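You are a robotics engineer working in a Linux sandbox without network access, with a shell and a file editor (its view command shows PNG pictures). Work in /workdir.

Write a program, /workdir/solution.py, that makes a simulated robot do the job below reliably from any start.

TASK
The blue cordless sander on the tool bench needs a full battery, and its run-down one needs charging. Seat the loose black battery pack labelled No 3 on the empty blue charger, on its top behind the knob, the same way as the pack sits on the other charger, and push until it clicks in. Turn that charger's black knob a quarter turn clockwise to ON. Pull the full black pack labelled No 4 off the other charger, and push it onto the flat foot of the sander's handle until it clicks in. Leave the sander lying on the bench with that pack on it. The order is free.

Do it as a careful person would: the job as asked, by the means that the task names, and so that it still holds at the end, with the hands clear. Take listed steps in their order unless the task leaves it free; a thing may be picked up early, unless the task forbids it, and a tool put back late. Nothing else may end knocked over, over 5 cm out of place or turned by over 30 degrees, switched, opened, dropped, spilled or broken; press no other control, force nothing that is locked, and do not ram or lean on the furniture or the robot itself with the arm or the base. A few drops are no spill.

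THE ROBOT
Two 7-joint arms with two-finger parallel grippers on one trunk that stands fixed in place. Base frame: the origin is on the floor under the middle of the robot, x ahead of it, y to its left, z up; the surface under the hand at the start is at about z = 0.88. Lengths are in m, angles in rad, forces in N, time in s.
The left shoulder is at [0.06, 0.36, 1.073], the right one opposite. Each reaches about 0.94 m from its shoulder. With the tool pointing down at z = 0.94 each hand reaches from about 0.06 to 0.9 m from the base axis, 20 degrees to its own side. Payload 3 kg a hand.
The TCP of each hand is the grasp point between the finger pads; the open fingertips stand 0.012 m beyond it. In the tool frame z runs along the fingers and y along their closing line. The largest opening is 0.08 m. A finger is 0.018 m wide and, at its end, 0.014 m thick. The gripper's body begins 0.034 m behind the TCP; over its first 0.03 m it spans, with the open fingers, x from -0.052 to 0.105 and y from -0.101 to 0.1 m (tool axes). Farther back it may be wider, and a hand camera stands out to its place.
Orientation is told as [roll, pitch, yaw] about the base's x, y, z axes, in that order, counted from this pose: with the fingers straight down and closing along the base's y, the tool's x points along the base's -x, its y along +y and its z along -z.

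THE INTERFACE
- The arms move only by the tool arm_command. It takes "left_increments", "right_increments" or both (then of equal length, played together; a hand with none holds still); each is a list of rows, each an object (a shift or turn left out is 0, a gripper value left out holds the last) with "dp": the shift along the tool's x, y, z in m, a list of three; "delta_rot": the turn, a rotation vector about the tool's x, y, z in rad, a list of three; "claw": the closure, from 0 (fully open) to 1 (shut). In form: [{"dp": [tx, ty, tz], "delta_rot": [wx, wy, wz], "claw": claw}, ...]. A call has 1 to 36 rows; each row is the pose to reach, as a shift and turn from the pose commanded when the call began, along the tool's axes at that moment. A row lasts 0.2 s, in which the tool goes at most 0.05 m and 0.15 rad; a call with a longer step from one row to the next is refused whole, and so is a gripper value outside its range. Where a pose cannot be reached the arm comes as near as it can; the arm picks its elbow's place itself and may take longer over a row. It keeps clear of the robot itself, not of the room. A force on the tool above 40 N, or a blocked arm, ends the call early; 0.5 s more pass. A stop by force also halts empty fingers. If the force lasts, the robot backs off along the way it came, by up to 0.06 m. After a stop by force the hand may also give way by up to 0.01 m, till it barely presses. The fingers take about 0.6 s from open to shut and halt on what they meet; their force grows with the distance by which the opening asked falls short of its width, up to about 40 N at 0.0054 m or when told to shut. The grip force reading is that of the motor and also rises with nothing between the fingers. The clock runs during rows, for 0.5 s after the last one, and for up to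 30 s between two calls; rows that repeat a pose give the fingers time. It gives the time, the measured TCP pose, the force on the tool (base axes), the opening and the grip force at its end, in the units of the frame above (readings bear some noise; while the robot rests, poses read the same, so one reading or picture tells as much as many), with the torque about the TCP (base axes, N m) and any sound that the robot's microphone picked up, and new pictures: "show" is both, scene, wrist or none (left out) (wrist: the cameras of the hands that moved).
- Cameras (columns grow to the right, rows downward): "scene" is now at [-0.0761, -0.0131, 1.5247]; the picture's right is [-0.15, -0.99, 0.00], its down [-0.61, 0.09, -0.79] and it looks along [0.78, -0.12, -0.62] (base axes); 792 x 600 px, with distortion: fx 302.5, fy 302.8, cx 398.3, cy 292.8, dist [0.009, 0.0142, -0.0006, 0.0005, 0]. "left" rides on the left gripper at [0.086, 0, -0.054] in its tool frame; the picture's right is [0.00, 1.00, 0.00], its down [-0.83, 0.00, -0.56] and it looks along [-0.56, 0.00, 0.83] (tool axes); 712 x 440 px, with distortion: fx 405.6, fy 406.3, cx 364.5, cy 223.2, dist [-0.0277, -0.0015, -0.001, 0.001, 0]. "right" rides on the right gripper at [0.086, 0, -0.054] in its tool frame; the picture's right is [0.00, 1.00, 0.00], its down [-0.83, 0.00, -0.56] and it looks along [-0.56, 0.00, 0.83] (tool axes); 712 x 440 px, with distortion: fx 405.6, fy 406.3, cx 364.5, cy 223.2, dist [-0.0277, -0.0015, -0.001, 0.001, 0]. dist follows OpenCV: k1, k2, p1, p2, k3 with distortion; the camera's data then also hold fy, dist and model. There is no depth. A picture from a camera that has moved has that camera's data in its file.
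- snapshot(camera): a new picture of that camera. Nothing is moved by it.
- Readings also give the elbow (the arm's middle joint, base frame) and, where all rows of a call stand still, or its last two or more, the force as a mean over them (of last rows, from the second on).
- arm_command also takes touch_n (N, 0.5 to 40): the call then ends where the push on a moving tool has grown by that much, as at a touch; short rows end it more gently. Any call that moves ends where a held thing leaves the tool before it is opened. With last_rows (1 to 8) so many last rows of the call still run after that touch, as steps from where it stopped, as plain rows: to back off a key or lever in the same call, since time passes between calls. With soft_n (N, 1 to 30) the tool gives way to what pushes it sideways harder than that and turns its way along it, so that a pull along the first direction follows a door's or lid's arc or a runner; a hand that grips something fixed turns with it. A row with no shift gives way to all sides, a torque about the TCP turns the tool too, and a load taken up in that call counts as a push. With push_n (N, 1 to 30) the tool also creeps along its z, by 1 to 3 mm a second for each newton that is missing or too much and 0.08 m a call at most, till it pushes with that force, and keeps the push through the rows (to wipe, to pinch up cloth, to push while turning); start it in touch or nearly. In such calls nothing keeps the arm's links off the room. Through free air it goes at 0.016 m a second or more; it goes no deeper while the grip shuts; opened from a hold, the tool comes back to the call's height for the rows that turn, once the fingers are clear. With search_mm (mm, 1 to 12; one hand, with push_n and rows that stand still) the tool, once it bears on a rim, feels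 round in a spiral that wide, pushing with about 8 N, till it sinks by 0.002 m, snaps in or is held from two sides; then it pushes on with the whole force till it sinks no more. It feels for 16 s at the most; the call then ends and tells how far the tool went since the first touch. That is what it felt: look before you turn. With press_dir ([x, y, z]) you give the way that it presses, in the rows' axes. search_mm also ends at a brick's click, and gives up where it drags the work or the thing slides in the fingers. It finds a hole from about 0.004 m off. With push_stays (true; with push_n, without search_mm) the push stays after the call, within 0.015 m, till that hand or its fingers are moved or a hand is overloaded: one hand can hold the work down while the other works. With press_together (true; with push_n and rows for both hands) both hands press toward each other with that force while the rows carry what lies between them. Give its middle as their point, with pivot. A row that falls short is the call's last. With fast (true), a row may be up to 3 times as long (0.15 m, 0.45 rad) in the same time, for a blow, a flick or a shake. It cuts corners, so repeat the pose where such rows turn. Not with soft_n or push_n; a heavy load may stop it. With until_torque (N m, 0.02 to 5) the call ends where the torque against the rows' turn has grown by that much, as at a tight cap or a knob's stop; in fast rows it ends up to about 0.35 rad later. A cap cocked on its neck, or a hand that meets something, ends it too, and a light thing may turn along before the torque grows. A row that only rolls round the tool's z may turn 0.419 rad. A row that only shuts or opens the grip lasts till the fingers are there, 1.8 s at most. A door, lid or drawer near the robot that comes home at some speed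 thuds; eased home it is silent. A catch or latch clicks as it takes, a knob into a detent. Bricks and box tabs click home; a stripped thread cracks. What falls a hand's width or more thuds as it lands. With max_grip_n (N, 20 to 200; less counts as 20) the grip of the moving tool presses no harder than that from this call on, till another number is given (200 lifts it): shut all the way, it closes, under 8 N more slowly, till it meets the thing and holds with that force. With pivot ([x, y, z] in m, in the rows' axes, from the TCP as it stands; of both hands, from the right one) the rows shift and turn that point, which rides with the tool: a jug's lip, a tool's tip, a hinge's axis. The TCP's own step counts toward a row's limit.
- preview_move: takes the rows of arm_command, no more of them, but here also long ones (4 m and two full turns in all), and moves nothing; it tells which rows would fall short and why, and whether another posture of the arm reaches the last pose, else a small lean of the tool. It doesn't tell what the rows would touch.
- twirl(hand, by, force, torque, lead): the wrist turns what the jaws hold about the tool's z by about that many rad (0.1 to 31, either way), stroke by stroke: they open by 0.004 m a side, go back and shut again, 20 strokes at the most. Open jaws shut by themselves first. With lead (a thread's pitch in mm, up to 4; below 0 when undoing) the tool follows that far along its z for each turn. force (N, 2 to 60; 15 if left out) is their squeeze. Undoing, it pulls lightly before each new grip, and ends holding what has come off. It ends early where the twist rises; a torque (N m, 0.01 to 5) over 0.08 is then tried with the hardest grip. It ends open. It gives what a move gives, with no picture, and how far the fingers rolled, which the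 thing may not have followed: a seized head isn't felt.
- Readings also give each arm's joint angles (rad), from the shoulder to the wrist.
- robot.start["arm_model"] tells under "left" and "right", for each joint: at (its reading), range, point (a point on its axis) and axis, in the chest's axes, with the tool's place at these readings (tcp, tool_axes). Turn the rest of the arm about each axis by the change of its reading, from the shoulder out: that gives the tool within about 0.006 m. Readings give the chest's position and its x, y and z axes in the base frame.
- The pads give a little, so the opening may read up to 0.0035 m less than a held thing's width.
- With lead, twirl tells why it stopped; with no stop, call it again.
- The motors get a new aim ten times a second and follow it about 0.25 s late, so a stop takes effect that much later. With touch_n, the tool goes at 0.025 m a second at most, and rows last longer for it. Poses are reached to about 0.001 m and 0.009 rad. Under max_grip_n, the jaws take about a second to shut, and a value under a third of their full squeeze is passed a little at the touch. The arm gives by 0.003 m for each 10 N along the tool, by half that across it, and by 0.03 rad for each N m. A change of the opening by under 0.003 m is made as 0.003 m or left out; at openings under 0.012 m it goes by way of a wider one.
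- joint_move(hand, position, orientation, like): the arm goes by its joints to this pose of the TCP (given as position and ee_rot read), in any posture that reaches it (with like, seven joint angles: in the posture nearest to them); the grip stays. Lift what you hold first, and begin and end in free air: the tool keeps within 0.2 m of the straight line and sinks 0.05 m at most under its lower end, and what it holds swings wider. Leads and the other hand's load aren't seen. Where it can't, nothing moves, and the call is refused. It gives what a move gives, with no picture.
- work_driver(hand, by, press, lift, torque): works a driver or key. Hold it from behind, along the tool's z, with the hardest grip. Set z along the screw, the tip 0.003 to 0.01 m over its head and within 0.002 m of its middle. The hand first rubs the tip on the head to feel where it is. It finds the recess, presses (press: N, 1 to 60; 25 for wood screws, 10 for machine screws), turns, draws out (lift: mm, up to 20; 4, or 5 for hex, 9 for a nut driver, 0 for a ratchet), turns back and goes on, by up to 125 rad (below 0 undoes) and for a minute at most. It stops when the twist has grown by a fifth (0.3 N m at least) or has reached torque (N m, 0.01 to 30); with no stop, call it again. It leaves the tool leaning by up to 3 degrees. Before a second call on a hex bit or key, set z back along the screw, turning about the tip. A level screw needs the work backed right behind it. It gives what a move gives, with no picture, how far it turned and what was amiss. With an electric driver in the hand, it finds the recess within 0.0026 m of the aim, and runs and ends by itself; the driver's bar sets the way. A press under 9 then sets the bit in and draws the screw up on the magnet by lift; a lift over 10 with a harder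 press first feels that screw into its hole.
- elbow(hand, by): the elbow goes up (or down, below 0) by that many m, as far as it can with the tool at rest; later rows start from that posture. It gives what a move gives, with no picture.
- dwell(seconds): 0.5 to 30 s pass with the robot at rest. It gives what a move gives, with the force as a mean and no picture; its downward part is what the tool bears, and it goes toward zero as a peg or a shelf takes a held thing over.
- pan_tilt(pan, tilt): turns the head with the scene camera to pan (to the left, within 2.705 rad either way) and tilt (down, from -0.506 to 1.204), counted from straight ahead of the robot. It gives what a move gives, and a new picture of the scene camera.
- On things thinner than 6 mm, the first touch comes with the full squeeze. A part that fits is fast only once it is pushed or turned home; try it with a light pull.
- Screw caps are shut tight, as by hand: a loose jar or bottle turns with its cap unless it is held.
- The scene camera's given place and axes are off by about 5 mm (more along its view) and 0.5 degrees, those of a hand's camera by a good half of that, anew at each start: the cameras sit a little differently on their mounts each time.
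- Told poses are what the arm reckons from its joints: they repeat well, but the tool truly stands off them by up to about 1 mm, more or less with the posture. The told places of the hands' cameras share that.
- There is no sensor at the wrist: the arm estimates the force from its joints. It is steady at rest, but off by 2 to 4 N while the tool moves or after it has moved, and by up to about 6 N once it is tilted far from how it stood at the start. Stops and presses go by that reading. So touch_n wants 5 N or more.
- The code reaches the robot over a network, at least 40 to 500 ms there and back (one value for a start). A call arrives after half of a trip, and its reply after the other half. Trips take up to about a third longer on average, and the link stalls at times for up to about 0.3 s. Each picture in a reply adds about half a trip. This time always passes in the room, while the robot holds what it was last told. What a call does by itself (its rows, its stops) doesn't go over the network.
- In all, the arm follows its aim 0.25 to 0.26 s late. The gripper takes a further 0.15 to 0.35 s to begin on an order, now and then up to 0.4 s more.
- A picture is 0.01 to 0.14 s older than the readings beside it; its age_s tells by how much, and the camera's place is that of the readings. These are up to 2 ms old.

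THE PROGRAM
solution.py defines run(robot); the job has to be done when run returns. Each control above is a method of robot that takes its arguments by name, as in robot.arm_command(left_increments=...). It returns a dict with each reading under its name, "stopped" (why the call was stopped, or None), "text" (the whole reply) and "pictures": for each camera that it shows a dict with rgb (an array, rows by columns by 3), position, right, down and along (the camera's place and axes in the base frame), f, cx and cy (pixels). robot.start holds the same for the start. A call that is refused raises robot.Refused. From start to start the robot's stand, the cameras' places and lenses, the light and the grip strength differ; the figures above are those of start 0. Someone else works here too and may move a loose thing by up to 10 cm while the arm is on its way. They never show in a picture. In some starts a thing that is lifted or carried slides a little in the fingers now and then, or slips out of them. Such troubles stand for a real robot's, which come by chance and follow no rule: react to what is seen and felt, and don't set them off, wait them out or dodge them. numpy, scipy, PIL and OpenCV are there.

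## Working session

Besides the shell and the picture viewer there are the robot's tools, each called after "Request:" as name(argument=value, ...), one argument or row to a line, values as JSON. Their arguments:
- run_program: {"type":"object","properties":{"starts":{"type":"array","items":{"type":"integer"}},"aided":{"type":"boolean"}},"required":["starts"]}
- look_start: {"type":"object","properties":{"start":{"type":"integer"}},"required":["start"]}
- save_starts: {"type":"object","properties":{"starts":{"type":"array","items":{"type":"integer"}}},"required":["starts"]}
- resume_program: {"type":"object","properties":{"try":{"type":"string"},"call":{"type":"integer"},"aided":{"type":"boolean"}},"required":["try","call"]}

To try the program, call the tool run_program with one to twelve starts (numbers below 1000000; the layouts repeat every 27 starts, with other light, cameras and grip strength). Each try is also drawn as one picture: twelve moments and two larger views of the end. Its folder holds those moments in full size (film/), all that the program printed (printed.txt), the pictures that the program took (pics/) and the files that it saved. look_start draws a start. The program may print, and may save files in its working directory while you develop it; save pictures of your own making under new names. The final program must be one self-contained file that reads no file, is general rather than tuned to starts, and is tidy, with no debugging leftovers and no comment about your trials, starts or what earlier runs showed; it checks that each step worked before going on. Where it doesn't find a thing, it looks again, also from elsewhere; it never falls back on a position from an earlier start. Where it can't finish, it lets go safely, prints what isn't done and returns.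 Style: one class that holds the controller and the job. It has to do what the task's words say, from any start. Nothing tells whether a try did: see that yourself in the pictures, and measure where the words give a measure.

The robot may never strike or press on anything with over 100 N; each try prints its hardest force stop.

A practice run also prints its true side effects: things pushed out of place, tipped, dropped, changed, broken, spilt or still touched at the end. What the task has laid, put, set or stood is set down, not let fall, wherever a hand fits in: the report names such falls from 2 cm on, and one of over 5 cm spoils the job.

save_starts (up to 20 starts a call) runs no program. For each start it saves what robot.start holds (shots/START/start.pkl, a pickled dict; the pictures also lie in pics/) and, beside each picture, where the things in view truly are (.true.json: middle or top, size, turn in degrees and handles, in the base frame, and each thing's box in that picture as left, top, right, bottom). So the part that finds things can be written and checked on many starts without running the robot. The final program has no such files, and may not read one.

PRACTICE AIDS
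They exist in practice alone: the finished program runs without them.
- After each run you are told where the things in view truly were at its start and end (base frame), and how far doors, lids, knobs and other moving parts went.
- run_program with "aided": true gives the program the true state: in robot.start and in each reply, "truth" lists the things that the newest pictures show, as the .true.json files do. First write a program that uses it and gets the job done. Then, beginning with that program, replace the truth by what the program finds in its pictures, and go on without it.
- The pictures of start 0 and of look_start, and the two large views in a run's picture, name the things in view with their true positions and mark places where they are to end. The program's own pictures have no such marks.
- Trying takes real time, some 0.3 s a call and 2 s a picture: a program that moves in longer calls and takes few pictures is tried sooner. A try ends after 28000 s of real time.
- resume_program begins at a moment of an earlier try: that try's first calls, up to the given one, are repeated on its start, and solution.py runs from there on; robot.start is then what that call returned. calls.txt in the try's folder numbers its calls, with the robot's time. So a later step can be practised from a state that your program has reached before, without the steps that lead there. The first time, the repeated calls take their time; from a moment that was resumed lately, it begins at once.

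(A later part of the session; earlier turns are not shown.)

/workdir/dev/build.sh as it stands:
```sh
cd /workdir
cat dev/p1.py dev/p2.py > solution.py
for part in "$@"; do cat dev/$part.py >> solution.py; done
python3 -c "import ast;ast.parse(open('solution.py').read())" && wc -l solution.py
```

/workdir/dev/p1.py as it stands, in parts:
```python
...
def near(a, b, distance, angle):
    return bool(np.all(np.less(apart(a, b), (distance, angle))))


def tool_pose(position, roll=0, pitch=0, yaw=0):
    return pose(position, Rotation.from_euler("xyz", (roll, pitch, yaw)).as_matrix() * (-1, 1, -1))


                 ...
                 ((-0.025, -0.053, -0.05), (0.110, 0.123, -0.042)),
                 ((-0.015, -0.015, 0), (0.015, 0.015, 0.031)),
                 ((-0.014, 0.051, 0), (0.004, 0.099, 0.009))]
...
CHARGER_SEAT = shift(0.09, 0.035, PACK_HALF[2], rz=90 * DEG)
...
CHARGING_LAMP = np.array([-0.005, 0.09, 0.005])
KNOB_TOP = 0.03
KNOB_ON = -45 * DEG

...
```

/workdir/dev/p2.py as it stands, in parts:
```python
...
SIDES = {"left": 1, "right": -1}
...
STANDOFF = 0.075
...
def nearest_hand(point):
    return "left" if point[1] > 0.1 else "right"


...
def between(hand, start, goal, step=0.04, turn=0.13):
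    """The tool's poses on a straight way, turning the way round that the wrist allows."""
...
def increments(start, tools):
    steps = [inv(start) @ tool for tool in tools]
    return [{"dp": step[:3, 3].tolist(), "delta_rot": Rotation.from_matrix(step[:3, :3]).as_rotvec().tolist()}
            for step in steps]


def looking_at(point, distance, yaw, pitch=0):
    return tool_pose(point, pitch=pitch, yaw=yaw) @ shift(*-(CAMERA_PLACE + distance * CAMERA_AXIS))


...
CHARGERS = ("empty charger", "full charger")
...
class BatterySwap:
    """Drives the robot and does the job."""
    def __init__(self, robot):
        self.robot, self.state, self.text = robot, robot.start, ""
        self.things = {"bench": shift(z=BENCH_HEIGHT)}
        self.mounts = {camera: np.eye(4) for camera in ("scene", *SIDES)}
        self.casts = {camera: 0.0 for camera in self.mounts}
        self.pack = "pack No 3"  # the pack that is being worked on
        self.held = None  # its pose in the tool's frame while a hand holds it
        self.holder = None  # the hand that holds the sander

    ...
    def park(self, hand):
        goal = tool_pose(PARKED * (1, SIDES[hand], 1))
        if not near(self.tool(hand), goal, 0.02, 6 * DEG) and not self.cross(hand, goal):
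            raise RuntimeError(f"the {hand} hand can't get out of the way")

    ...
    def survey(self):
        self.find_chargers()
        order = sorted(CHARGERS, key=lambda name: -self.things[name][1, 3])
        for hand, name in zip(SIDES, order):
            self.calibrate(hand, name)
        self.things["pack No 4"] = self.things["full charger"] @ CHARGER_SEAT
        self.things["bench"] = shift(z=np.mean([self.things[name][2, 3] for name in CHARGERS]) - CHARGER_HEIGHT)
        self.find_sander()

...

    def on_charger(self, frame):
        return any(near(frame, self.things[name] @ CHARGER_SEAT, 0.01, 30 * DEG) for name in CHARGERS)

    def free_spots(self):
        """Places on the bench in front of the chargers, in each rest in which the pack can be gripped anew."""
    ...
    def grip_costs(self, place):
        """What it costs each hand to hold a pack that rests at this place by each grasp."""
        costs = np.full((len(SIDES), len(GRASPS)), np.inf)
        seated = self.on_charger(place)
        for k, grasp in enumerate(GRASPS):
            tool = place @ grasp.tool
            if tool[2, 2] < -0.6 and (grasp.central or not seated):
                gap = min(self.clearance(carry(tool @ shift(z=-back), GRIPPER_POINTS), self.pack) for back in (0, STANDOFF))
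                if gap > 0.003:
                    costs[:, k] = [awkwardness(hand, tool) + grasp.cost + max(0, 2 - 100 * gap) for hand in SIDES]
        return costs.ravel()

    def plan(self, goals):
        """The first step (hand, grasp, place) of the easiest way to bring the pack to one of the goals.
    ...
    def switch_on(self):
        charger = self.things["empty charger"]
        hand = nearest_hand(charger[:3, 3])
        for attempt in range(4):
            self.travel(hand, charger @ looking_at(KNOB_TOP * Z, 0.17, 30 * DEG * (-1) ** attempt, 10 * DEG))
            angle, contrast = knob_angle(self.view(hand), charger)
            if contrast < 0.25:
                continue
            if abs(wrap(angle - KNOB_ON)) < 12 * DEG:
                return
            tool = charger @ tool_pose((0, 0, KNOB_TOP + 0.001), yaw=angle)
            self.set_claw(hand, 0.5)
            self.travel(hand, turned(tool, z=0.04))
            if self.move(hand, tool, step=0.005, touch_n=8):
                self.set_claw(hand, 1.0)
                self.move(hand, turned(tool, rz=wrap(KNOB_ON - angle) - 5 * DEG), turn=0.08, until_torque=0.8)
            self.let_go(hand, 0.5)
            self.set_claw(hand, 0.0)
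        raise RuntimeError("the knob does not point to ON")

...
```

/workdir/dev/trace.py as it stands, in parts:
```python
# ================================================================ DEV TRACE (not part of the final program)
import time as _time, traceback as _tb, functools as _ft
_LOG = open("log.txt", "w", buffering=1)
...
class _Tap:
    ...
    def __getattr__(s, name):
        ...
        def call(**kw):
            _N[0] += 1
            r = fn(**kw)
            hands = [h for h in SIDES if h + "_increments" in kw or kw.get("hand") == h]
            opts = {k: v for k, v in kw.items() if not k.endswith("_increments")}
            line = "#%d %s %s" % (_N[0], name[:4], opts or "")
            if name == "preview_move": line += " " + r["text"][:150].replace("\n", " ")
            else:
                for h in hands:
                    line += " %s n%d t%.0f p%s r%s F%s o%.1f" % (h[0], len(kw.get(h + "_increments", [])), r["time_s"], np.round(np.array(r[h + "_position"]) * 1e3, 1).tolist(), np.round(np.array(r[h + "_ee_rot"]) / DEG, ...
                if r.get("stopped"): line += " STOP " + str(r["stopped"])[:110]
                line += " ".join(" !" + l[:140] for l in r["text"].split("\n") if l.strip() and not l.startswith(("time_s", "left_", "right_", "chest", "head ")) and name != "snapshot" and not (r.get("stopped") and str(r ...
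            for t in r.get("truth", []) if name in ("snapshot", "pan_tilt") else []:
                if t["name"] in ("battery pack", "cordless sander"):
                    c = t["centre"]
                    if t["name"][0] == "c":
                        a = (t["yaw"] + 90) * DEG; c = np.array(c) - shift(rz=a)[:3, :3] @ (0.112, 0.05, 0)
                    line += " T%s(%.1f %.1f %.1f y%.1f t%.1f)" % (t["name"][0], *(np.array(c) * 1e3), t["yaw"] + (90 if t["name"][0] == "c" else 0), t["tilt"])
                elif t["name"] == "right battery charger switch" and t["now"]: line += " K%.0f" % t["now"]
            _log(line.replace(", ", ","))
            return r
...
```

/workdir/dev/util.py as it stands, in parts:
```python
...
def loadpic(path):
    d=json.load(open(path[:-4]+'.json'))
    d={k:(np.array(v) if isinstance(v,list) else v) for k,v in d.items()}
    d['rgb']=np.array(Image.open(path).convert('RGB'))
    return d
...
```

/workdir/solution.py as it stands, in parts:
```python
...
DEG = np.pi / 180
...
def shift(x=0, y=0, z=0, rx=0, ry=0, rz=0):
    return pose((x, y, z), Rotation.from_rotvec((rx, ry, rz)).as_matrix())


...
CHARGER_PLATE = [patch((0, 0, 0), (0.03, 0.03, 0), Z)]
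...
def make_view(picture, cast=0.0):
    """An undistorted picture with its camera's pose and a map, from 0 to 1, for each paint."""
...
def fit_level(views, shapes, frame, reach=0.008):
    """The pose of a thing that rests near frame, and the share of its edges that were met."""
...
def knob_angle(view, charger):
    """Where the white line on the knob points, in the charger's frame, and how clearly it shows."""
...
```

```bash
cd /workdir && cat > dev/t3.py <<'EOF'
import sys,time; sys.path.insert(0,'dev'); sys.path.insert(0,'.')
from util import loadpic,glob,pickle
import solution
from solution import *
cal=pickle.load(open('data/cal.pkl','rb'))
V={}
for s in (0,1,7,11):
  for h in('right','left'):
    vs=[make_view(loadpic(f)) for f in sorted(glob.glob(f'data/s{s}/*_{h}.png'))[1:6]]
    for v in vs: v.camera=v.camera@shift(*cal[s,h])
    rough=shift(0.54,[-0.03,0.07,0.02][s%3]+(0.26 if h=='left' else 0)-0.035,0.93)
    f,m=fit_level(vs,CHARGER_PLATE,rough,0.004)
    V[s,h]=vs,f
    print(s,h,np.round((f-rough)[:3,3]*1e3,1),m,np.round(cal[s,h]*1e3,1))
for z in (0.028,0.029,0.030,0.031,0.032,0.033):
    solution.KNOB_TOP=z
    print(z)
    for k,(vs,f) in V.items():
        print('  ',k,['%4.0f %.2f'%(lambda a,c:(a/DEG,c))(*knob_angle(v,f)) for v in vs])
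EOF
python3 dev/t3.py; grep -ho '"now": [-0-9.]*' shots/*/pics/000_scene.true.json | tr '\n' ' '
```

```text
0 right [ 1.5 -0.8 -0.1] 0.9451612903225807 [ 2.1  1.7 -3.2 -0.1  0.4 -5. ]
0 left [-0.9  0.1 -1.4] 0.9614243323442137 [-3.5  0.8  3.6  8.3  1.5  2.7]
1 right [ 0.7 -1.4 -1.9] 0.9451612903225807 [-1.1 -1.6  0.  -2.4  3.8  0.3]
1 left [-0.3  0.1  0.4] 0.9582089552238806 [-0.5  1.4  1.4  1.1  1.1  0.8]
7 right [ 0.8 -1.1 -1.6] 0.9446254071661238 [ 1.5  0.4 -1.7 -3.6 -2.4  1.1]
7 left [-0.1 -0.2  0.6] 0.9608433734939759 [-2.6  3.5 -2.3 12.8  6.4 -4.9]
11 right [-0.8  2.   0.1] 0.9456869009584664 [ 1.7  0.5  1.3  1.3  2.4 -1.1]
11 left [ 0.5  0.1 -0.3] 0.9604863221884499 [-0.8 -2.7 -2.2  3.3  0.7  2.5]
0.028
   (0, 'right') ['  34 0.97', '-146 0.23', '  46 1.19', '  72 0.36', '  54 0.61']
   (0, 'left') [' -50 1.04', ' -18 0.33', ' -44 1.17', ' -72 0.20', ' -40 0.96']
   (1, 'right') ['  34 0.98', '  18 0.22', '  46 1.21', '  72 0.34', '  56 0.60']
   (1, 'left') [' -50 1.09', ' -18 0.37', ' -44 1.21', ' -74 0.17', ' -42 1.14']
   (7, 'right') ['  36 0.85', '  14 0.18', '  46 1.17', '  70 0.30', '  56 0.50']
   (7, 'left') [' -52 0.98', ' 142 0.31', ' -50 1.21', ' -68 0.28', ' -40 1.03']
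   (11, 'right') ['  34 0.86', '-144 0.23', '  44 1.23', '  72 0.36', '  54 0.57']
   (11, 'left') [' -50 1.11', ' -58 0.28', ' -42 1.16', ' -74 0.12', ' -40 1.01']
0.029
   (0, 'right') ['  38 1.00', '  24 0.31', '  46 1.19', '  68 0.42', '  52 0.71']
   (0, 'left') [' -50 1.09', ' -24 0.51', ' -46 1.17', ' -68 0.22', ' -42 1.02']
   (1, 'right') ['  36 1.00', '  24 0.40', '  46 1.22', '  66 0.39', '  54 0.73']
   (1, 'left') [' -48 1.13', ' -26 0.52', ' -44 1.22', ' -68 0.18', ' -42 1.20']
   (7, 'right') ['  38 0.88', '  24 0.28', '  46 1.18', '  66 0.36', '  54 0.60']
   (7, 'left') [' -50 1.04', ' -24 0.47', ' -50 1.22', ' -62 0.32', ' -42 1.11']
   (11, 'right') ['  36 0.92', '  24 0.30', '  44 1.23', '  68 0.41', '  52 0.67']
   (11, 'left') [' -48 1.16', ' -24 0.42', ' -42 1.16', ' -68 0.16', ' -42 1.10']
0.03
   (0, 'right') ['  40 1.02', '  32 0.46', '  46 1.20', '  62 0.48', '  50 0.81']
   (0, 'left') [' -48 1.11', ' -32 0.66', ' -46 1.17', ' -60 0.27', ' -44 1.07']
   (1, 'right') ['  40 1.02', '  30 0.60', '  46 1.23', '  60 0.47', '  52 0.85']
   (1, 'left') [' -46 1.14', ' -34 0.70', ' -44 1.22', ' -62 0.22', ' -44 1.23']
   (7, 'right') ['  40 0.90', '  30 0.44', '  46 1.18', '  60 0.42', '  50 0.70']
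   (7, 'left') [' -50 1.09', ' -30 0.67', ' -50 1.22', ' -58 0.34', ' -42 1.17']
   (11, 'right') ['  38 0.96', '  32 0.44', '  46 1.23', '  62 0.47', '  50 0.74']
   (11, 'left') [' -48 1.20', ' -32 0.64', ' -42 1.16', ' -62 0.19', ' -44 1.15']
0.031
   (0, 'right') ['  42 1.02', '  38 0.56', '  46 1.21', '  56 0.54', '  48 0.86']
   (0, 'left') [' -48 1.10', ' -40 0.79', ' -46 1.18', ' -54 0.30', ' -44 1.08']
   (1, 'right') ['  42 1.05', '  38 0.73', '  46 1.24', '  54 0.53', '  48 0.92']
   (1, 'left') [' -46 1.13', ' -40 0.85', ' -44 1.23', ' -56 0.24', ' -44 1.21']
   (7, 'right') ['  42 0.90', '  38 0.58', '  46 1.18', '  54 0.47', '  48 0.75']
   (7, 'left') [' -48 1.13', ' -36 0.81', ' -50 1.23', ' -50 0.34', ' -44 1.20']
   (11, 'right') ['  42 0.96', '  38 0.56', '  46 1.24', '  56 0.53', '  48 0.77']
   (11, 'left') [' -46 1.17', ' -38 0.83', ' -42 1.16', ' -56 0.23', ' -44 1.17']
0.032
   (0, 'right') ['  44 1.01', '  44 0.61', '  46 1.22', '  50 0.58', '  46 0.85']
   (0, 'left') [' -46 1.08', ' -44 0.82', ' -46 1.18', ' -48 0.31', ' -46 1.07']
   (1, 'right') ['  44 1.06', '  44 0.77', '  46 1.24', '  48 0.56', '  46 0.93']
   (1, 'left') [' -44 1.09', ' -46 0.86', ' -44 1.23', ' -48 0.27', ' -46 1.20']
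   (7, 'right') ['  44 0.88', '  44 0.61', '  46 1.19', '  48 0.51', '  46 0.76']
   (7, 'left') [' -48 1.13', ' -42 0.86', ' -50 1.23', ' -44 0.30', ' -46 1.21']
   (11, 'right') ['  44 0.97', '  44 0.59', '  46 1.26', '  50 0.55', '  44 0.76']
   (11, 'left') [' -46 1.15', ' -44 0.84', ' -44 1.17', ' -50 0.24', ' -46 1.15']
0.033
   (0, 'right') ['  48 1.01', '  50 0.57', '  46 1.23', '  44 0.57', '  44 0.80']
   (0, 'left') [' -44 1.03', ' -50 0.77', ' -46 1.19', ' -42 0.28', ' -48 1.04']
   (1, 'right') ['  46 1.07', '  50 0.72', '  46 1.25', '  42 0.57', '  44 0.87']
   (1, 'left') [' -44 1.03', ' -50 0.80', ' -44 1.24', ' -44 0.25', ' -48 1.14']
   (7, 'right') ['  48 0.87', '  48 0.60', '  48 1.20', '  42 0.50', '  44 0.72']
   (7, 'left') [' -46 1.12', ' -48 0.83', ' -50 1.23', ' -40 0.23', ' -46 1.20']
   (11, 'right') ['  46 0.96', '  50 0.55', '  46 1.27', '  44 0.55', '  42 0.71']
   (11, 'left') [' -44 1.09', ' -50 0.79', ' -44 1.18', ' -44 0.23', ' -48 1.11']
"now": 0.0 "now": 0.0 "now": 0.0 "now": 90.0 "now": 0.0 "now": 0.0 "now": 0.0 "now": 0.0 "now": 0.0 "now": 0.0 "now": 0.0 "now": 90.0 "now": 0.0 "now": 0.0 "now": 0.0 "now": 0.0 "now": 90.0 
```

```bash
cd /workdir && python3 - <<'EOF'
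p=open('dev/p1.py').read()
p=p.replace("KNOB_TOP = 0.03\n","KNOB_TOP = 0.032\n").replace("(0.015, 0.015, 0.031)","(0.015, 0.015, 0.032)")
open('dev/p1.py','w').write(p)
p=open('dev/p2.py').read()
def rep(a,b,n=1):
    global p
    assert p.count(a)>=1,a
    p=p.replace(a,b)
rep('''        order = sorted(CHARGERS, key=lambda name: -self.things[name][1, 3])
        for hand, name in zip(SIDES, order):
''','''        self.hand_for = dict(zip(sorted(CHARGERS, key=lambda name: -self.things[name][1, 3]), SIDES))
        for name, hand in self.hand_for.items():
''')
rep('''        self.pack = "pack No 3"  #''','''        self.hand_for = {}  # the hand that measures and serves each charger
        self.pack = "pack No 3"  #''')
rep('''    def on_charger(self, frame):
        return any(near(frame, self.things[name] @ CHARGER_SEAT, 0.01, 30 * DEG) for name in CHARGERS)

''','')
rep('''        seated = self.on_charger(place)
''','''        seated = [name for name in CHARGERS if near(place, self.things[name] @ CHARGER_SEAT, 0.004, 30 * DEG)]
''')
rep('''for hand in SIDES]
        return costs.ravel()''','''for hand in SIDES]
        for name in seated:
            costs[[hand != self.hand_for[name] for hand in SIDES]] = np.inf
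        return costs.ravel()''')
rep('''        charger = self.things["empty charger"]
        hand = nearest_hand(charger[:3, 3])
''','''        charger, hand = self.things["empty charger"], self.hand_for["empty charger"]
''')
rep("looking_at(KNOB_TOP * Z, 0.17, 30 * DEG * (-1) ** attempt, 10 * DEG)","looking_at(KNOB_TOP * Z, 0.19, 20 * DEG * (-1) ** attempt, 30 * DEG)")
rep("KNOB_TOP + 0.001","KNOB_TOP - 0.001")
open('dev/p2.py','w').write(p)
EOF
sh dev/build.sh trace
```

```text
1106 solution.py
```

Request:
run_program(
  starts=[0],
  aided=true,
)

```text
start 0: the program ran to its end; ended at 613 s after 330 calls; force stops 0; side effects: none; picture: runs/010_start0/film.png
truly, at the start (base frame, m): right battery charger middle [0.75, -0.03, 1.055], turned -90.0 degrees; right battery charger switch middle [0.54, -0.065, 0.945], turned to 0.0 degrees (shut 0.0, open 90.0); left battery charger middle [0.75, 0.23, 1.055], turned -90.0 degrees; cordless sander middle [0.528, -0.39, 0.916], turned -90.0 degrees
truly, at the end (base frame, m): right battery charger middle [0.75, -0.03, 1.055], turned -90.0 degrees; left battery charger middle [0.75, 0.23, 1.055], turned -90.0 degrees; cordless sander middle [0.528, -0.39, 0.916], turned -90.0 degrees; battery pack middle [0.382, -0.157, 0.91], turned -90.0 degrees; battery pack middle [0.63, -0.03, 0.96], turned -90.0 degrees; cordless sander trigger middle [0.522, -0.411, 0.916], slid to -0.0 (shut 0.0, open 0.006); drivers drawer middle [0.524, 0.0, 0.751], slid to 0.0 (shut 0.0, open 0.337); left battery charger switch middle [0.54, 0.195, 0.945], turned to 90.0 degrees (shut 0.0, open 90.0); spanners drawer middle [0.524, -0.5, 0.751], slid to 0.0 (shut 0.0, open 0.337)
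truly, parts that move: right battery charger switch turns from 0 (shut) to 90 (open) degrees: 0 at the start, 0 to 90 on the way, 90 at the end; left battery charger switch turns from 0 (shut) to 90 (open) degrees: 90 at the start, 90 to 90 on the way, 90 at the end; cordless sander trigger slides from 0 (shut) to 6 (open) mm: -0 at the start, -0 to -0 on the way, -0 at the end; drivers drawer slides from 0 (shut) to 337 (open) mm: 0 at the start, 0 to 0 on the way, 0 at the end; spanners drawer slides from 0 (shut) to 337 (open) mm: 0 at the start, 0 to 0 on the way, 0 at the end
solution.py:1080: UserWarning: Gimbal lock detected. Setting third angle to zero since it is not possible to uniquely determine all angles.
  args = ",".join(_f(x) for x in a if not isinstance(x, BatterySwap))
solution.py:1092: UserWarning: Gimbal lock detected. Setting third angle to zero since it is not possible to uniquely determine all angles.
  if r is not None or extra: _log("=" + name, _f(r), extra, "%.1fs" % (_time.process_time() - t) if _time.process_time() - t > 1.5 else "")
ne 1033, in run
    BatterySwap(robot).run()
    ~~~~~~~~~~~~~~~~~~~~~~^^
  File "solution.py", line 1027, in run
    self.fit_sander()
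    ~~~~~~~~~~~~~~~^^
  File "solution.py", line 1083, in g
    try: r = fn(*a, **k)
             ~~^^^^^^^^^
  File "solution.py", line 1009, in fit_sander
    self.lay_pack(holder)
    ~~~~~~~~~~~~~^^^^^^^^
  File "solution.py", line 1083, in g
    try: r = fn(*a, **k)
             ~~^^^^^^^^^
  File "solution.py", line 1004, in lay_pack
    raise RuntimeError("the pack can't be laid before the sander")
RuntimeError: the pack can't be laid before the sander
```

```bash
cd /workdir; cat > dev/lg.sh <<'EOF'
# usage: lg.sh run from to [width]   (hides plain free moves unless ALL=1)
f=/workdir/runs/$1/log.txt
if [ -n "$ALL" ]; then sed -n "${2:-1},${3:-9999}p" $f; else sed -n "${2:-1},${3:-9999}p" $f | awk '!/^ *#[0-9]+ (arm_|prev)/ || /STOP|!|short/'; fi | sed -e "s/{'camera': '\(.\)[a-z]*'}/\1/" | cut -c1-${4:-190}
EOF
sh dev/lg.sh 010_start0 | head -150
```

```text
 >survey 
  >find_chargers 
   #1 arm_  l n12 t3 p[399.8,419.5,1279.8] r[0.0,0.0,0.0] F[-0.7,-0.2,-0.5] o79.9 !left joints allow a turn about the tool's z of: [5.061,-3.84]
   #2 arm_  r n14 t7 p[400.2,-420.0,1280.2] r[0.0,-0.1,0.0] F[0.3,-0.4,-0.4] o79.9 !right joints allow a turn about the tool's z of: [3.84,-5.061]
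   #3 pan_ {'pan': 0,'tilt': 0.7} Tc(416.0 -440.0 916.0 y0.0 t90.0) Tb(630.0 230.0 960.0 y-90.0 t0.0) Tb(420.0 -170.0 910.0 y0.0 t0.0)
   #4 snap s Tc(416.0 -440.0 916.0 y0.0 t90.0) Tb(630.0 230.0 960.0 y-90.0 t0.0) Tb(420.0 -170.0 910.0 y0.0 t0.0)
   =search ((0.942,<550.0 -80.0 930.0|0.0 0.0 0.0>),(0.832,<550.0 180.0 930.0|0.0 0.0 0.0>))  
  >calibrate left,full charger
   #5 arm_  l n12 t13 p[569.3,280.5,1141.4] r[0.0,19.8,0.2] F[-1.5,-0.1,2.1] o79.9 !left joints allow a turn about the tool's z of: [3.665,-1.92]
   #6 snap l Tc(416.0 -440.0 916.0 y0.0 t90.0) Tb(630.0 230.0 960.0 y-90.0 t0.0) Tb(420.0 -170.0 910.0 y0.0 t0.0)
   #7 arm_  l n13 t17 p[533.2,159.8,1042.3] r[0.4,0.2,49.7] F[-0.1,1.1,1.2] o79.9 !left joints allow a turn about the tool's z of: [4.887,-0.698]
   #8 snap l Tc(416.0 -440.0 916.0 y0.0 t90.0) Tb(630.0 230.0 960.0 y-90.0 t0.0) Tb(420.0 -170.0 910.0 y0.0 t0.0)
   #9 arm_  l n17 t22 p[578.0,164.1,1050.3] r[0.1,29.7,-29.8] F[-0.2,1.5,-1.0] o79.9 !left joints allow a turn about the tool's z of: [3.665,-2.269]
   #10 snap l Tc(416.0 -440.0 916.0 y0.0 t90.0) Tb(630.0 230.0 960.0 y-90.0 t0.0) Tb(420.0 -170.0 910.0 y0.0 t0.0)
   #11 arm_  l n17 t27 p[562.7,175.1,1058.4] r[0.0,-0.2,-110.1] F[0.0,-0.9,1.3] o79.9 !left joints allow a turn about the tool's z of: [1.92,-3.491]
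   #12 snap l Tc(416.0 -440.0 916.0 y0.0 t90.0) Tb(630.0 230.0 960.0 y-90.0 t0.0) Tb(420.0 -170.0 910.0 y0.0 t0.0)
   #13 arm_  l n14 t31 p[534.3,145.7,1100.1] r[-0.1,0.1,-44.8] F[-1.1,0.6,0.1] o79.9 !left joints allow a turn about the tool's z of: [3.142,-2.443]
   #14 snap l Tc(416.0 -440.0 916.0 y0.0 t90.0) Tb(630.0 230.0 960.0 y-90.0 t0.0) Tb(420.0 -170.0 910.0 y0.0 t0.0)
   =search ((0.760,<542.0 196.0 930.0|0.0 0.0 4.0>))  
  =calibrate None <539.3 194.9 930.4|0.0 0.0 -0.2><-2.2 0.9 1.9|0.2 -0.3 0.2>0.052 
  >calibrate right,empty charger
   #15 arm_  l n14 t36 p[399.6,419.4,1280.4] r[0.2,0.0,-0.4] F[-0.1,0.0,1.5] o79.9 !left joints allow a turn about the tool's z of: [5.061,-3.84]
   #16 arm_  r n18 t40 p[569.7,20.0,1140.7] r[-0.1,20.2,-0.1] F[-0.6,-0.5,-0.2] o79.9 !right joints allow a turn about the tool's z of: [1.571,-4.363]
   #17 snap r Tc(416.0 -440.0 916.0 y0.0 t90.0) Tb(630.0 230.0 960.0 y-90.0 t0.0) Tb(420.0 -170.0 910.0 y0.0 t0.0)
   #18 arm_  r n13 t44 p[533.5,-60.0,1041.8] r[0.2,0.0,-50.0] F[0.1,0.8,-0.8] o79.9 !right joints allow a turn about the tool's z of: [0.524,-5.061]
   #19 snap r Tc(416.0 -440.0 916.0 y0.0 t90.0) Tb(420.0 -170.0 910.0 y0.0 t0.0) Tb(630.0 230.0 960.0 y-90.0 t0.0)
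   #20 arm_  r n17 t49 p[578.4,-63.7,1050.1] r[0.2,30.2,30.2] F[0.2,-0.2,-1.6] o79.9 !right joints allow a turn about the tool's z of: [2.269,-3.84]
   #21 snap r Tc(416.0 -440.0 916.0 y0.0 t90.0) Tb(420.0 -170.0 910.0 y0.0 t0.0) Tb(630.0 230.0 960.0 y-90.0 t0.0)
   #22 arm_  r n17 t54 p[563.0,-154.8,1058.7] r[-0.2,0.4,110.1] F[-0.1,0.8,-0.8] o79.9 !right joints allow a turn about the tool's z of: [3.491,-2.094]
   #23 snap r Tc(416.0 -440.0 916.0 y0.0 t90.0) Tb(420.0 -170.0 910.0 y0.0 t0.0) Tb(630.0 230.0 960.0 y-90.0 t0.0)
   #24 arm_  r n14 t58 p[533.4,-206.0,1100.3] r[0.2,0.0,45.0] F[-0.8,0.3,-1.2] o79.9 !right joints allow a turn about the tool's z of: [2.618,-3.142]
   #25 snap r Tc(416.0 -440.0 916.0 y0.0 t90.0) Tb(420.0 -170.0 910.0 y0.0 t0.0) Tb(630.0 230.0 960.0 y-90.0 t0.0)
   =search ((0.853,<542.0 -70.0 930.0|0.0 0.0 0.0>))  
  =calibrate None <541.4 -65.7 929.4|0.0 0.0 0.0><2.1 1.5 -3.0|-0.0 0.1 -0.2>0.027 
  >find_sander 
   #26 arm_  r n13 t63 p[399.5,-420.0,1279.3] r[-0.1,-0.2,-0.3] F[0.5,0.2,-0.1] o79.9 !right joints allow a turn about the tool's z of: [3.84,-5.061]
   #27 pan_ {'pan': 0,'tilt': 0.7} Tc(416.0 -440.0 916.0 y0.0 t90.0) Tb(630.0 230.0 960.0 y-90.0 t0.0) Tb(420.0 -170.0 910.0 y0.0 t0.0)
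   #28 snap s Tc(416.0 -440.0 916.0 y0.0 t90.0) Tb(630.0 230.0 960.0 y-90.0 t0.0) Tb(420.0 -170.0 910.0 y0.0 t0.0)
   =search ((0.878,<420.0 -460.0 915.9|0.0 0.0 0.0>))  1.6s
   #29 arm_  r n14 t70 p[470.0,-463.0,1104.1] r[0.2,9.6,60.1] F[-0.5,0.0,-0.4] o79.9 !right joints allow a turn about the tool's z of: [3.316,-3.316]
   #30 snap r Tc(416.0 -440.0 916.0 y0.0 t90.0) Tb(420.0 -170.0 910.0 y0.0 t0.0) Tb(630.0 230.0 960.0 y-90.0 t0.0)
   =search ((0.940,<410.0 -438.0 915.9|0.0 0.0 0.0>))  
   =refit_sander True <417.3 -440.8 915.9|0.0 0.0 0.1> 
 >charge_pack 
  >find_pack 
   #31 arm_  r n14 t75 p[400.9,-419.3,1280.0] r[-0.4,0.3,0.2] F[-0.3,-1.1,0.5] o79.9 !right joints allow a turn about the tool's z of: [3.84,-5.061]
   #32 pan_ {'pan': 0,'tilt': 0.7} Tc(416.0 -440.0 916.0 y0.0 t90.0) Tb(630.0 230.0 960.0 y-90.0 t0.0) Tb(420.0 -170.0 910.0 y0.0 t0.0)
   #33 snap s Tc(416.0 -440.0 916.0 y0.0 t90.0) Tb(630.0 230.0 960.0 y-90.0 t0.0) Tb(420.0 -170.0 910.0 y0.0 t0.0)
   #34 arm_  r n14 t81 p[406.1,-217.6,1098.0] r[-0.2,9.7,59.5] F[-0.1,-1.3,0.3] o79.9 !right joints allow a turn about the tool's z of: [3.665,-4.014]
   #35 snap r Tc(416.0 -440.0 916.0 y0.0 t90.0) Tb(420.0 -170.0 910.0 y0.0 t0.0) Tb(630.0 230.0 960.0 y-90.0 t0.0)
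   =fit_pack (0.330,<422.4 -177.2 922.3|90.0 0.0 -179.9>)  
   =fit_pack (0.801,<422.3 -168.5 904.7|0.0 0.0 -179.9>)  
   =fit_pack (0.006,<403.5 -196.5 934.5|-90.3 90.0 0.0>)  
   =fit_pack (-0.252,<455.6 -168.2 904.3|0.0 0.0 0.1>)  
   =refit_pack True <422.3 -168.5 909.9|0.0 0.0 -179.9> held None 
  =plan (right,G2,<631.4 -30.7 959.4|0.0 0.0 90.0>)  4.4s
  >pick_up right,G2
   #38 arm_  r n20 t92 p[421.6,-168.7,985.8] r[0.2,-0.4,-179.9] F[-0.4,-0.6,-0.1] o79.9 !right joints allow a turn about the tool's z of: [4.887,-1.745]
   #39 arm_  r n2 t94 p[421.6,-168.8,985.9] r[0.2,-0.3,-180.0] F[-0.4,-0.7,-0.1] o79.9 !right joints allow a turn about the tool's z of: [4.887,-1.745]
   #40 snap r Tc(416.0 -440.0 916.0 y0.0 t90.0) Tb(420.0 -170.0 910.0 y0.0 t0.0) Tb(630.0 230.0 960.0 y-90.0 t0.0)
   =fit_pack (0.873,<420.7 -170.5 909.0|0.0 0.0 180.0>)  
   =refit_pack True <420.7 -170.5 909.9|0.0 0.0 180.0> held None 
   #41 arm_  r n2 t96 p[420.9,-170.6,965.9] r[-0.2,0.0,-179.6] F[-0.6,-0.7,0.5] o79.9 !right joints allow a turn about the tool's z of: [4.887,-1.745]
   #42 arm_ {'touch_n': 8} r n12 t99 p[421.2,-171.1,910.7] r[-0.1,-0.1,179.9] F[-0.6,0.1,0.3] o79.9 !right joints allow a turn about the tool's z of: [4.712,-1.047]
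   #43 arm_  r n1 t101 p[421.2,-171.1,910.9] r[-0.2,0.0,179.9] F[-1.1,-0.1,-0.4] o72.0 !right joints allow a turn about the tool's z of: [4.712,-1.047]
   #44 arm_  r n10 t104 p[421.1,-170.5,936.1] r[-0.2,0.0,179.9] F[-0.4,0.4,-7.4] o72.0 !right joints allow a turn about the tool's z of: [4.712,-1.745]
   #45 snap r Tc(416.0 -440.0 916.0 y0.0 t90.0) Tb(420.0 -171.0 935.0 y0.0 t0.0) Tb(630.0 230.0 960.0 y-90.0 t0.0)
   =fit_held_pack (1.000,<-0.8 0.8 1.4|-179.8 0.5 179.9>)  
   =still_held True <420.3 -171.3 934.7|0.0 -0.5 180.0> held <-0.8 0.8 1.4|-179.8 0.5 179.9> 
  =pick_up True  
  >seat right,G2,<631.4 -30.7 959.4|0.0 0.0 90.0>
   >hover right,G2,<631.4 -30.7 959.4|0.0 0.0 90.0>
    #46 arm_  r n20 t109 p[632.4,-31.1,995.8] r[-0.5,0.8,89.9] F[-0.3,-0.2,-5.5] o72.0 !right joints allow a turn about the tool's z of: [3.665,-2.618]
    #47 arm_  r n2 t111 p[632.3,-31.3,975.1] r[-0.4,0.8,89.9] F[-1.7,0.5,-5.2] o72.0 !right joints allow a turn about the tool's z of: [3.665,-2.618]
    #48 snap r Tc(416.0 -440.0 916.0 y0.0 t90.0) Tb(632.0 -30.0 974.0 y-90.0 t1.0) Tb(630.0 230.0 960.0 y-90.0 t0.0)
    =fit_held_pack (0.962,<-1.0 -0.6 1.7|-180.0 -0.0 -180.0>)  
    =still_held True <633.0 -30.4 973.4|-0.4 0.8 89.9> held <-1.0 -0.6 1.7|-180.0 -0.0 -180.0> 
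    #49 arm_  r n2 t112 p[630.5,-31.3,976.2] r[0.1,-0.1,89.9] F[-1.1,0.7,-6.0] o72.0 !right joints allow a turn about the tool's z of: [3.665,-2.618]
    #50 snap r Tc(416.0 -440.0 916.0 y0.0 t90.0) Tb(630.0 -30.0 975.0 y-90.0 t0.0) Tb(630.0 230.0 960.0 y-90.0 t0.0)
    =fit_held_pack (0.971,<-0.7 -0.9 1.4|-180.0 0.0 -179.9>)  
    =still_held True <631.4 -30.6 974.8|0.1 -0.1 89.8> held <-0.7 -0.9 1.4|-180.0 0.0 -179.9> 
   =hover True  
   #51 arm_  r n4 t115 p[630.6,-31.4,966.0] r[0.2,-0.1,90.4] F[-0.5,0.3,-4.6] o72.0 !right joints allow a turn about the tool's z of: [3.665,-2.618]
   >press right,[-0.0, -0.0, -1.0],0.040
    #52 arm_  r n2 t116 p[630.7,-31.3,963.1] r[0.2,-0.1,90.4] F[-0.4,0.0,-3.5] o72.0 !right joints allow a turn about the tool's z of: [3.665,-2.618]
    #53 arm_  r n2 t117 p[630.9,-31.0,962.4] r[-0.1,0.0,90.4] F[-0.4,-0.6,1.8] o72.0 !right joints allow a turn about the tool's z of: [3.665,-2.618]
    #54 arm_  r n2 t119 p[631.0,-31.2,962.3] r[-0.2,-0.1,90.5] F[-1.2,0.2,8.2] o72.0 !right joints allow a turn about the tool's z of: [3.665,-2.618]
    #55 arm_  r n2 t120 p[630.9,-31.1,962.3] r[-0.2,-0.1,90.4] F[-0.1,-0.9,11.4] o72.0 !right joints allow a turn about the tool's z of: [3.665,-2.618]
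    #56 arm_  r n2 t121 p[631.0,-31.2,961.8] r[-0.3,-0.4,90.4] F[-1.4,-0.5,16.3] o72.0 !right joints allow a turn about the tool's z of: [3.665,-2.618]
    #57 arm_  r n2 t122 p[630.6,-31.2,961.0] r[-0.1,-0.3,90.4] F[-7.6,-4.3,25.4] o72.0 !right joints allow a turn about the tool's z of: [3.665,-2.618]  !heard: snap
    #58 arm_  r n2 t124 p[630.6,-31.2,960.5] r[0.0,-0.2,90.4] F[-10.3,-0.5,2.8] o72.0 !right joints allow a turn about the tool's z of: [3.665,-2.618]
   =press True  
   >let_go right
    #59 arm_  r n1 t126 p[630.6,-31.2,960.6] r[0.0,-0.2,90.4] F[-1.8,0.3,0.0] o79.9 !right joints allow a turn about the tool's z of: [3.665,-2.618]
    #60 arm_  r n5 t128 p[630.0,-31.9,1036.1] r[0.0,-0.2,90.4] F[0.1,-0.2,-1.4] o79.9 !right joints allow a turn about the tool's z of: [3.665,-2.618]
  =seat True  
 >switch_on 
  #61 arm_  r n16 t132 p[573.4,-53.4,1062.0] r[-0.2,30.1,19.9] F[2.0,0.1,-0.3] o79.9 !right joints allow a turn about the tool's z of: [2.269,-3.84]
  #62 snap r Tc(416.0 -440.0 916.0 y0.0 t90.0) Tb(630.0 -30.0 960.0 y-90.0 t0.0) Tb(630.0 230.0 960.0 y-90.0 t0.0)
  =knob_angle (0.803,1.194)  
  #63 arm_  r n1 t134 p[573.4,-53.4,1062.0] r[-0.2,30.0,19.9] F[2.1,0.1,-0.3] o40.0 !right joints allow a turn about the tool's z of: [2.269,-3.84]
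  #64 arm_  r n11 t137 p[541.9,-66.5,1000.2] r[0.0,0.0,45.9] F[0.1,0.4,-0.2] o40.0 !right joints allow a turn about the tool's z of: [2.443,-3.316]
  #65 arm_ {'touch_n': 8} r n9 t139 p[541.5,-65.0,960.0] r[-0.1,0.0,45.9] F[-0.3,-0.8,0.3] o40.0 !right joints allow a turn about the tool's z of: [2.967,-3.316]
  #66 arm_  r n1 t141 p[541.0,-64.6,960.1] r[0.0,0.0,45.4] F[-0.9,-1.0,-0.2] o11.1 !right joints allow a turn about the tool's z of: [2.967,-3.316]
  #67 arm_ {'until_torque': 0.8} r n22 t146 p[541.1,-65.7,960.1] r[0.1,0.1,-45.6] F[-0.4,1.2,0.8] o11.1 STOP stopped in row 22 (right hand): the torque grew by the amount asked; the commande
  >let_go right,0.500
   #68 arm_  r n1 t148 p[541.1,-65.7,960.1] r[0.1,0.1,-46.6] F[-0.5,-0.1,0.5] o40.0 !right joints allow a turn about the tool's z of: [1.396,-4.887]
   #69 arm_  r n5 t149 p[540.5,-65.7,1035.2] r[0.1,0.1,-46.5] F[-1.2,1.2,-1.1] o40.0 !right joints allow a turn about the tool's z of: [0.698,-4.887]
  #70 arm_  r n1 t151 p[540.5,-65.7,1035.1] r[0.1,0.1,-46.6] F[-1.2,1.1,-1.1] o79.9 !right joints allow a turn about the tool's z of: [0.698,-4.887]
  #71 arm_  r n11 t154 p[573.7,-76.5,1061.4] r[0.0,29.9,-19.5] F[0.2,1.3,-0.4] o79.9 !right joints allow a turn about the tool's z of: [1.571,-4.363]
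  #72 snap r K90 Tc(416.0 -440.0 916.0 y0.0 t90.0) Tb(630.0 -30.0 960.0 y-90.0 t0.0) Tb(630.0 230.0 960.0 y-90.0 t0.0)
  =knob_angle (-0.803,1.209)  
 >fit_sander 
  >lay_pack right
   =plan (left,G20,<381.4 -155.7 909.4|0.0 0.0 90.0>)  4.2s
   >pick_up left,G20
    #75 arm_  r n17 t164 p[398.3,-419.6,1281.0] r[-0.2,0.1,-0.3] F[-0.4,0.2,-0.4] o79.9 !right joints allow a turn about the tool's z of: [3.84,-5.061]
    #76 arm_  l n18 t168 p[629.7,229.3,1037.1] r[0.3,0.0,-89.9] F[-0.5,0.8,1.2] o79.9 !left joints allow a turn about the tool's z of: [2.269,-3.491]
    #77 snap l K90 Tc(416.0 -440.0 916.0 y0.0 t90.0) Tb(630.0 230.0 960.0 y-90.0 t0.0) Tb(630.0 -30.0 960.0 y-90.0 t0.0)
    =fit_pack (0.818,<629.4 230.7 960.8|0.0 0.0 89.8>)  
    =refit_pack True <629.4 230.7 960.4|0.0 0.0 89.8> held None 
    #78 arm_  l n2 t170 p[628.9,230.4,1016.0] r[-0.3,0.0,-90.4] F[0.1,0.2,2.8] o79.9 !left joints allow a turn about the tool's z of: [2.269,-3.491]
    #79 arm_ {'touch_n': 8} l n12 t173 p[629.6,230.7,961.4] r[-0.2,0.0,-90.4] F[-1.4,-0.7,1.6] o79.9 !left joints allow a turn about the tool's z of: [2.269,-3.491]
    #80 arm_  l n1 t176 p[630.0,230.6,961.4] r[0.1,0.0,-90.4] F[-2.6,-1.0,0.9] o72.1 !left joints allow a turn about the tool's z of: [2.269,-3.491]
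    #81 arm_  l n10 t178 p[629.7,231.1,986.5] r[0.1,0.0,-90.4] F[1.8,0.6,-7.0] o72.0 !left joints allow a turn about the tool's z of: [2.269,-3.491]  !heard: pop
    #82 snap l K90 Tc(416.0 -440.0 916.0 y0.0 t90.0) Tb(630.0 230.0 985.0 y-90.0 t0.0) Tb(630.0 -30.0 960.0 y-90.0 t0.0)
    =fit_held_pack (0.943,<-0.3 -1.0 1.1|-179.9 -0.6 0.0>)  
    =still_held True <628.7 230.8 985.4|-0.0 0.6 89.6> held <-0.3 -1.0 1.1|-179.9 -0.6 0.0> 
   =pick_up True  
   >set_down left,G20,<381.4 -155.7 909.4|0.0 0.0 90.0>
    >hover left,G20,<381.4 -155.7 909.4|0.0 0.0 90.0>
     #83 arm_  l n20 t184 p[422.3,-95.5,1046.1] r[-0.1,0.3,-90.1] F[0.3,0.4,-3.1] o72.0 !left joints allow a turn about the tool's z of: [2.967,-2.618]
     #84 arm_  l n10 t187 p[383.2,-156.6,926.5] r[-0.1,0.6,-90.0] F[-0.3,-0.7,-4.0] o72.0 !left joints allow a turn about the tool's z of: [3.665,-2.618]
     #85 snap l K90 Tc(416.0 -440.0 916.0 y0.0 t90.0) Tb(383.0 -157.0 925.0 y-90.0 t1.0) Tb(630.0 -30.0 960.0 y-90.0 t0.0)
     =fit_held_pack (0.989,<-0.3 -0.5 0.5|-180.0 -0.7 -0.2>)  
     =still_held True <382.7 -156.9 926.0|0.1 0.2 90.2> held <-0.3 -0.5 0.5|-180.0 -0.7 -0.2> 
     #86 arm_  l n2 t189 p[382.3,-155.5,924.9] r[-0.1,0.6,-89.9] F[0.6,-1.2,-3.8] o72.0 !left joints allow a turn about the tool's z of: [3.665,-2.618]
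     #87 snap l K90 Tc(416.0 -440.0 916.0 y0.0 t90.0) Tb(382.0 -156.0 924.0 y-90.0 t1.0) Tb(630.0 -30.0 960.0 y-90.0 t0.0)
     =fit_held_pack (0.994,<-0.2 -0.7 0.9|-180.0 -0.7 -0.1>)  
     =still_held True <381.6 -155.7 924.0|0.1 0.2 90.2> held <-0.2 -0.7 0.9|-180.0 -0.7 -0.1> 
    =hover True  
    #88 arm_ {'touch_n': 7} l n19 t192 p[382.8,-155.6,911.0] r[0.0,0.4,-89.9] F[-0.2,0.4,-2.9] o72.0 STOP stopped in row 10 (left hand): the force on the tool changed by as much as was asked
    >let_go left
     #89 arm_  l n1 t194 p[382.5,-155.5,911.1] r[0.0,0.9,-90.0] F[-0.6,0.0,0.5] o79.9 !left joints allow a turn about the tool's z of: [3.665,-3.142]
     #90 arm_  l n5 t195 p[381.9,-155.8,986.2] r[0.0,0.9,-90.0] F[-1.1,-0.4,-0.1] o79.9 !left joints allow a turn about the tool's z of: [3.665,-2.618]
   #91 prev  right hand would fall short: row 1,2,3 (row 1: the arm would meet the other arm; short by 0.082 m and 0.314 rad; no clear posture reaches the last p
   #92 prev  left hand would fall short: row 1,2 (row 1: the arm is stretched; short by 0.014 m and 0.122 rad; another posture of the arm reaches the last pose)
   =plan (left,G20,<381.4 -155.7 909.4|0.0 0.0 90.0>)  6.2s
   >pick_up left,G20
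    #95 arm_  l n6 t205 p[382.1,-156.2,985.5] r[0.0,-0.1,-89.9] F[-1.5,-0.1,1.2] o79.9 !left joints allow a turn about the tool's z of: [3.665,-2.618]
```

View /workdir/runs/010_start0/film.png

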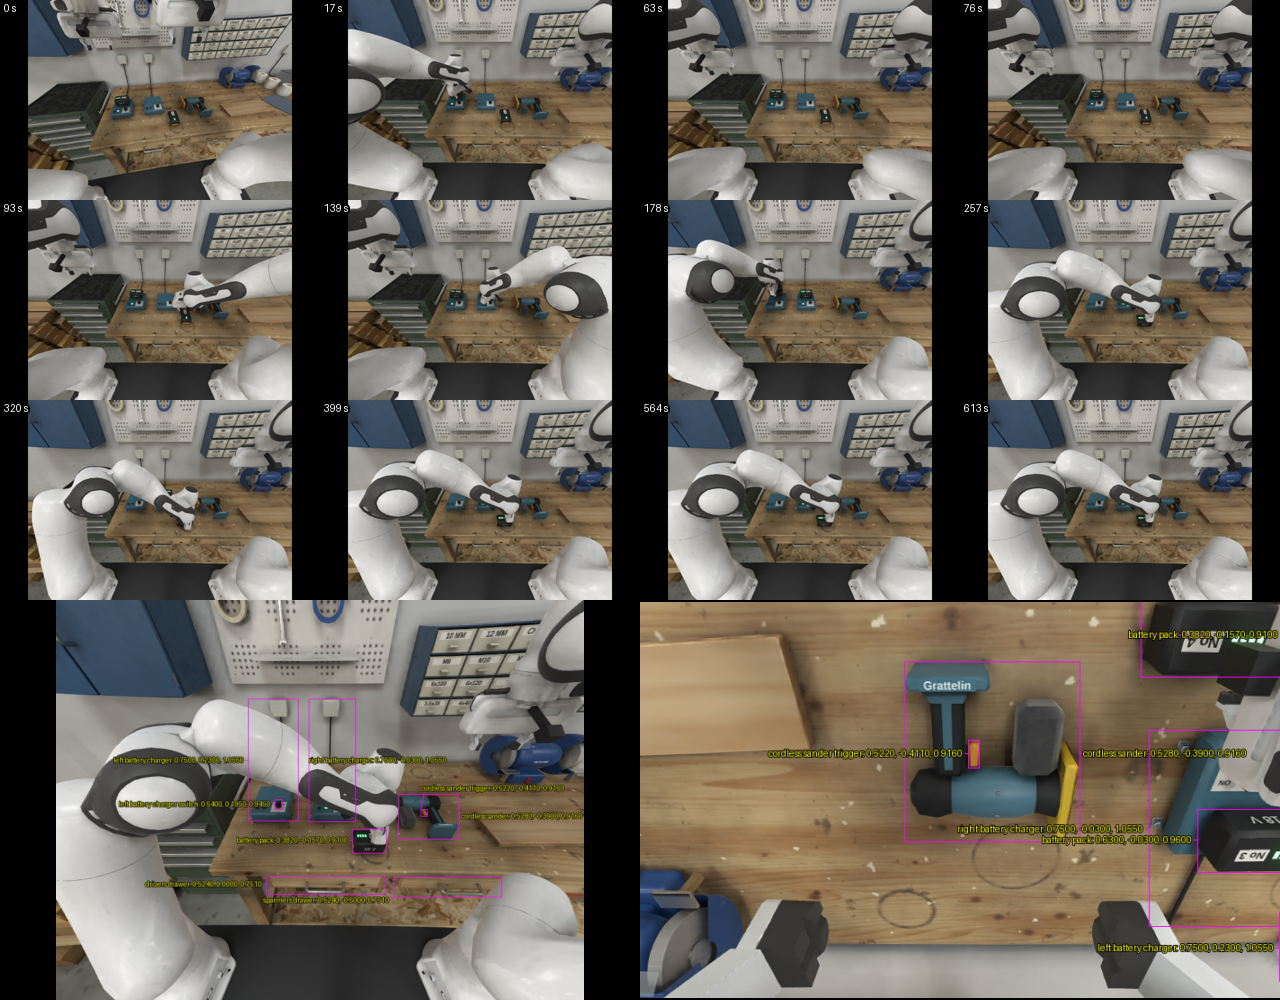

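```bash
cd /workdir && python3 - <<'EOF'
p=open('dev/trace.py').read()
p=p.replace('''l.startswith(("time_s", "left_", "right_", "chest", "head "))''','''l.startswith(("time_s", "left_", "right_", "chest", "head ", "left joints", "right joints"))''')
p=p.replace('''import time as _time,''','''import warnings as _w; _w.filterwarnings("ignore", "Gimbal")
_SEEN = set()
import time as _time,''')
p=p.replace('''line += " T%s(%.1f %.1f %.1f y%.1f t%.1f)" % (t["name"][0], *(np.array(c) * 1e3), t["yaw"] + (90 if t["name"][0] == "c" else 0), t["tilt"])''',
'''item = " T%s(%.1f %.1f %.1f y%.1f t%.1f)" % (t["name"][0], *(np.array(c) * 1e3), t["yaw"] + (90 if t["name"][0] == "c" else 0), t["tilt"])
                    if item not in _SEEN: line += item.replace(".0", ""); _SEEN.add(item)''')
p=p.replace('''elif t["name"] == "right battery charger switch" and t["now"]: line += " K%.0f" % t["now"]''','')
p=p.replace('''str(r["stopped"])[:110]''','''str(r["stopped"]).replace("stopped in ", "").replace("the force on the tool changed by as much as was asked", "TOUCH")[:90]''')
open('dev/trace.py','w').write(p)
EOF
cat > dev/x1.py <<'EOF'

def run(robot):
    import pickle
    job = BatterySwap(robot)
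    for hand in SIDES: job.park(hand)
    rng = np.random.default_rng(0); out = []
    for hand in SIDES:
        for k in range(220):
            y = rng.uniform(-0.3, 0.3) if hand == "left" else rng.uniform(-0.55, 0.2)
            tool = tool_pose((rng.uniform(0.3, 0.62), y, rng.uniform(0.91, 1.0)), 0, rng.choice([-45, 0, 45, -45, 45]) * DEG, rng.uniform(-np.pi, np.pi))
            tools = between(hand, job.tool(hand), tool @ shift(z=-STANDOFF), 0.3, 1.0) + [tool]
            text = robot.preview_move(**{hand + "_increments": increments(job.tool(hand), tools)})["text"]
            out.append((hand, tool, len(tools), text))
    pickle.dump(out, open("prev.pkl", "wb"))
EOF
sh dev/build.sh x1
```

```text
1047 solution.py
```

Request:
run_program(
  starts=[0],
)

```text
start 0: the program ran to its end; ended at 157 s after 442 calls; force stops 0; side effects: none; picture: runs/011_start0/film.png
truly, at the start (base frame, m): right battery charger middle [0.75, -0.03, 1.055], turned -90.0 degrees; right battery charger switch middle [0.54, -0.065, 0.945], turned to 0.0 degrees (shut 0.0, open 90.0); left battery charger middle [0.75, 0.23, 1.055], turned -90.0 degrees; cordless sander middle [0.528, -0.39, 0.916], turned -90.0 degrees
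truly, at the end (base frame, m): right battery charger middle [0.75, -0.03, 1.055], turned -90.0 degrees; right battery charger switch middle [0.54, -0.065, 0.945], turned to 0.0 degrees (shut 0.0, open 90.0); left battery charger middle [0.75, 0.23, 1.055], turned -90.0 degrees; cordless sander middle [0.528, -0.39, 0.916], turned -90.0 degrees; cordless sander trigger middle [0.522, -0.411, 0.916], slid to -0.0 (shut 0.0, open 0.006); left battery charger switch middle [0.54, 0.195, 0.945], turned to 90.0 degrees (shut 0.0, open 90.0); battery pack middle [0.63, 0.23, 0.96], turned -90.0 degrees; battery pack middle [0.42, -0.17, 0.91], turned 0.0 degrees
truly, parts that move: right battery charger switch turns from 0 (shut) to 90 (open) degrees: 0 at the start, 0 to 0 on the way, 0 at the end; left battery charger switch turns from 0 (shut) to 90 (open) degrees: 90 at the start, 90 to 90 on the way, 90 at the end; cordless sander trigger slides from 0 (shut) to 6 (open) mm: -0 at the start, -0 to -0 on the way, -0 at the end
```

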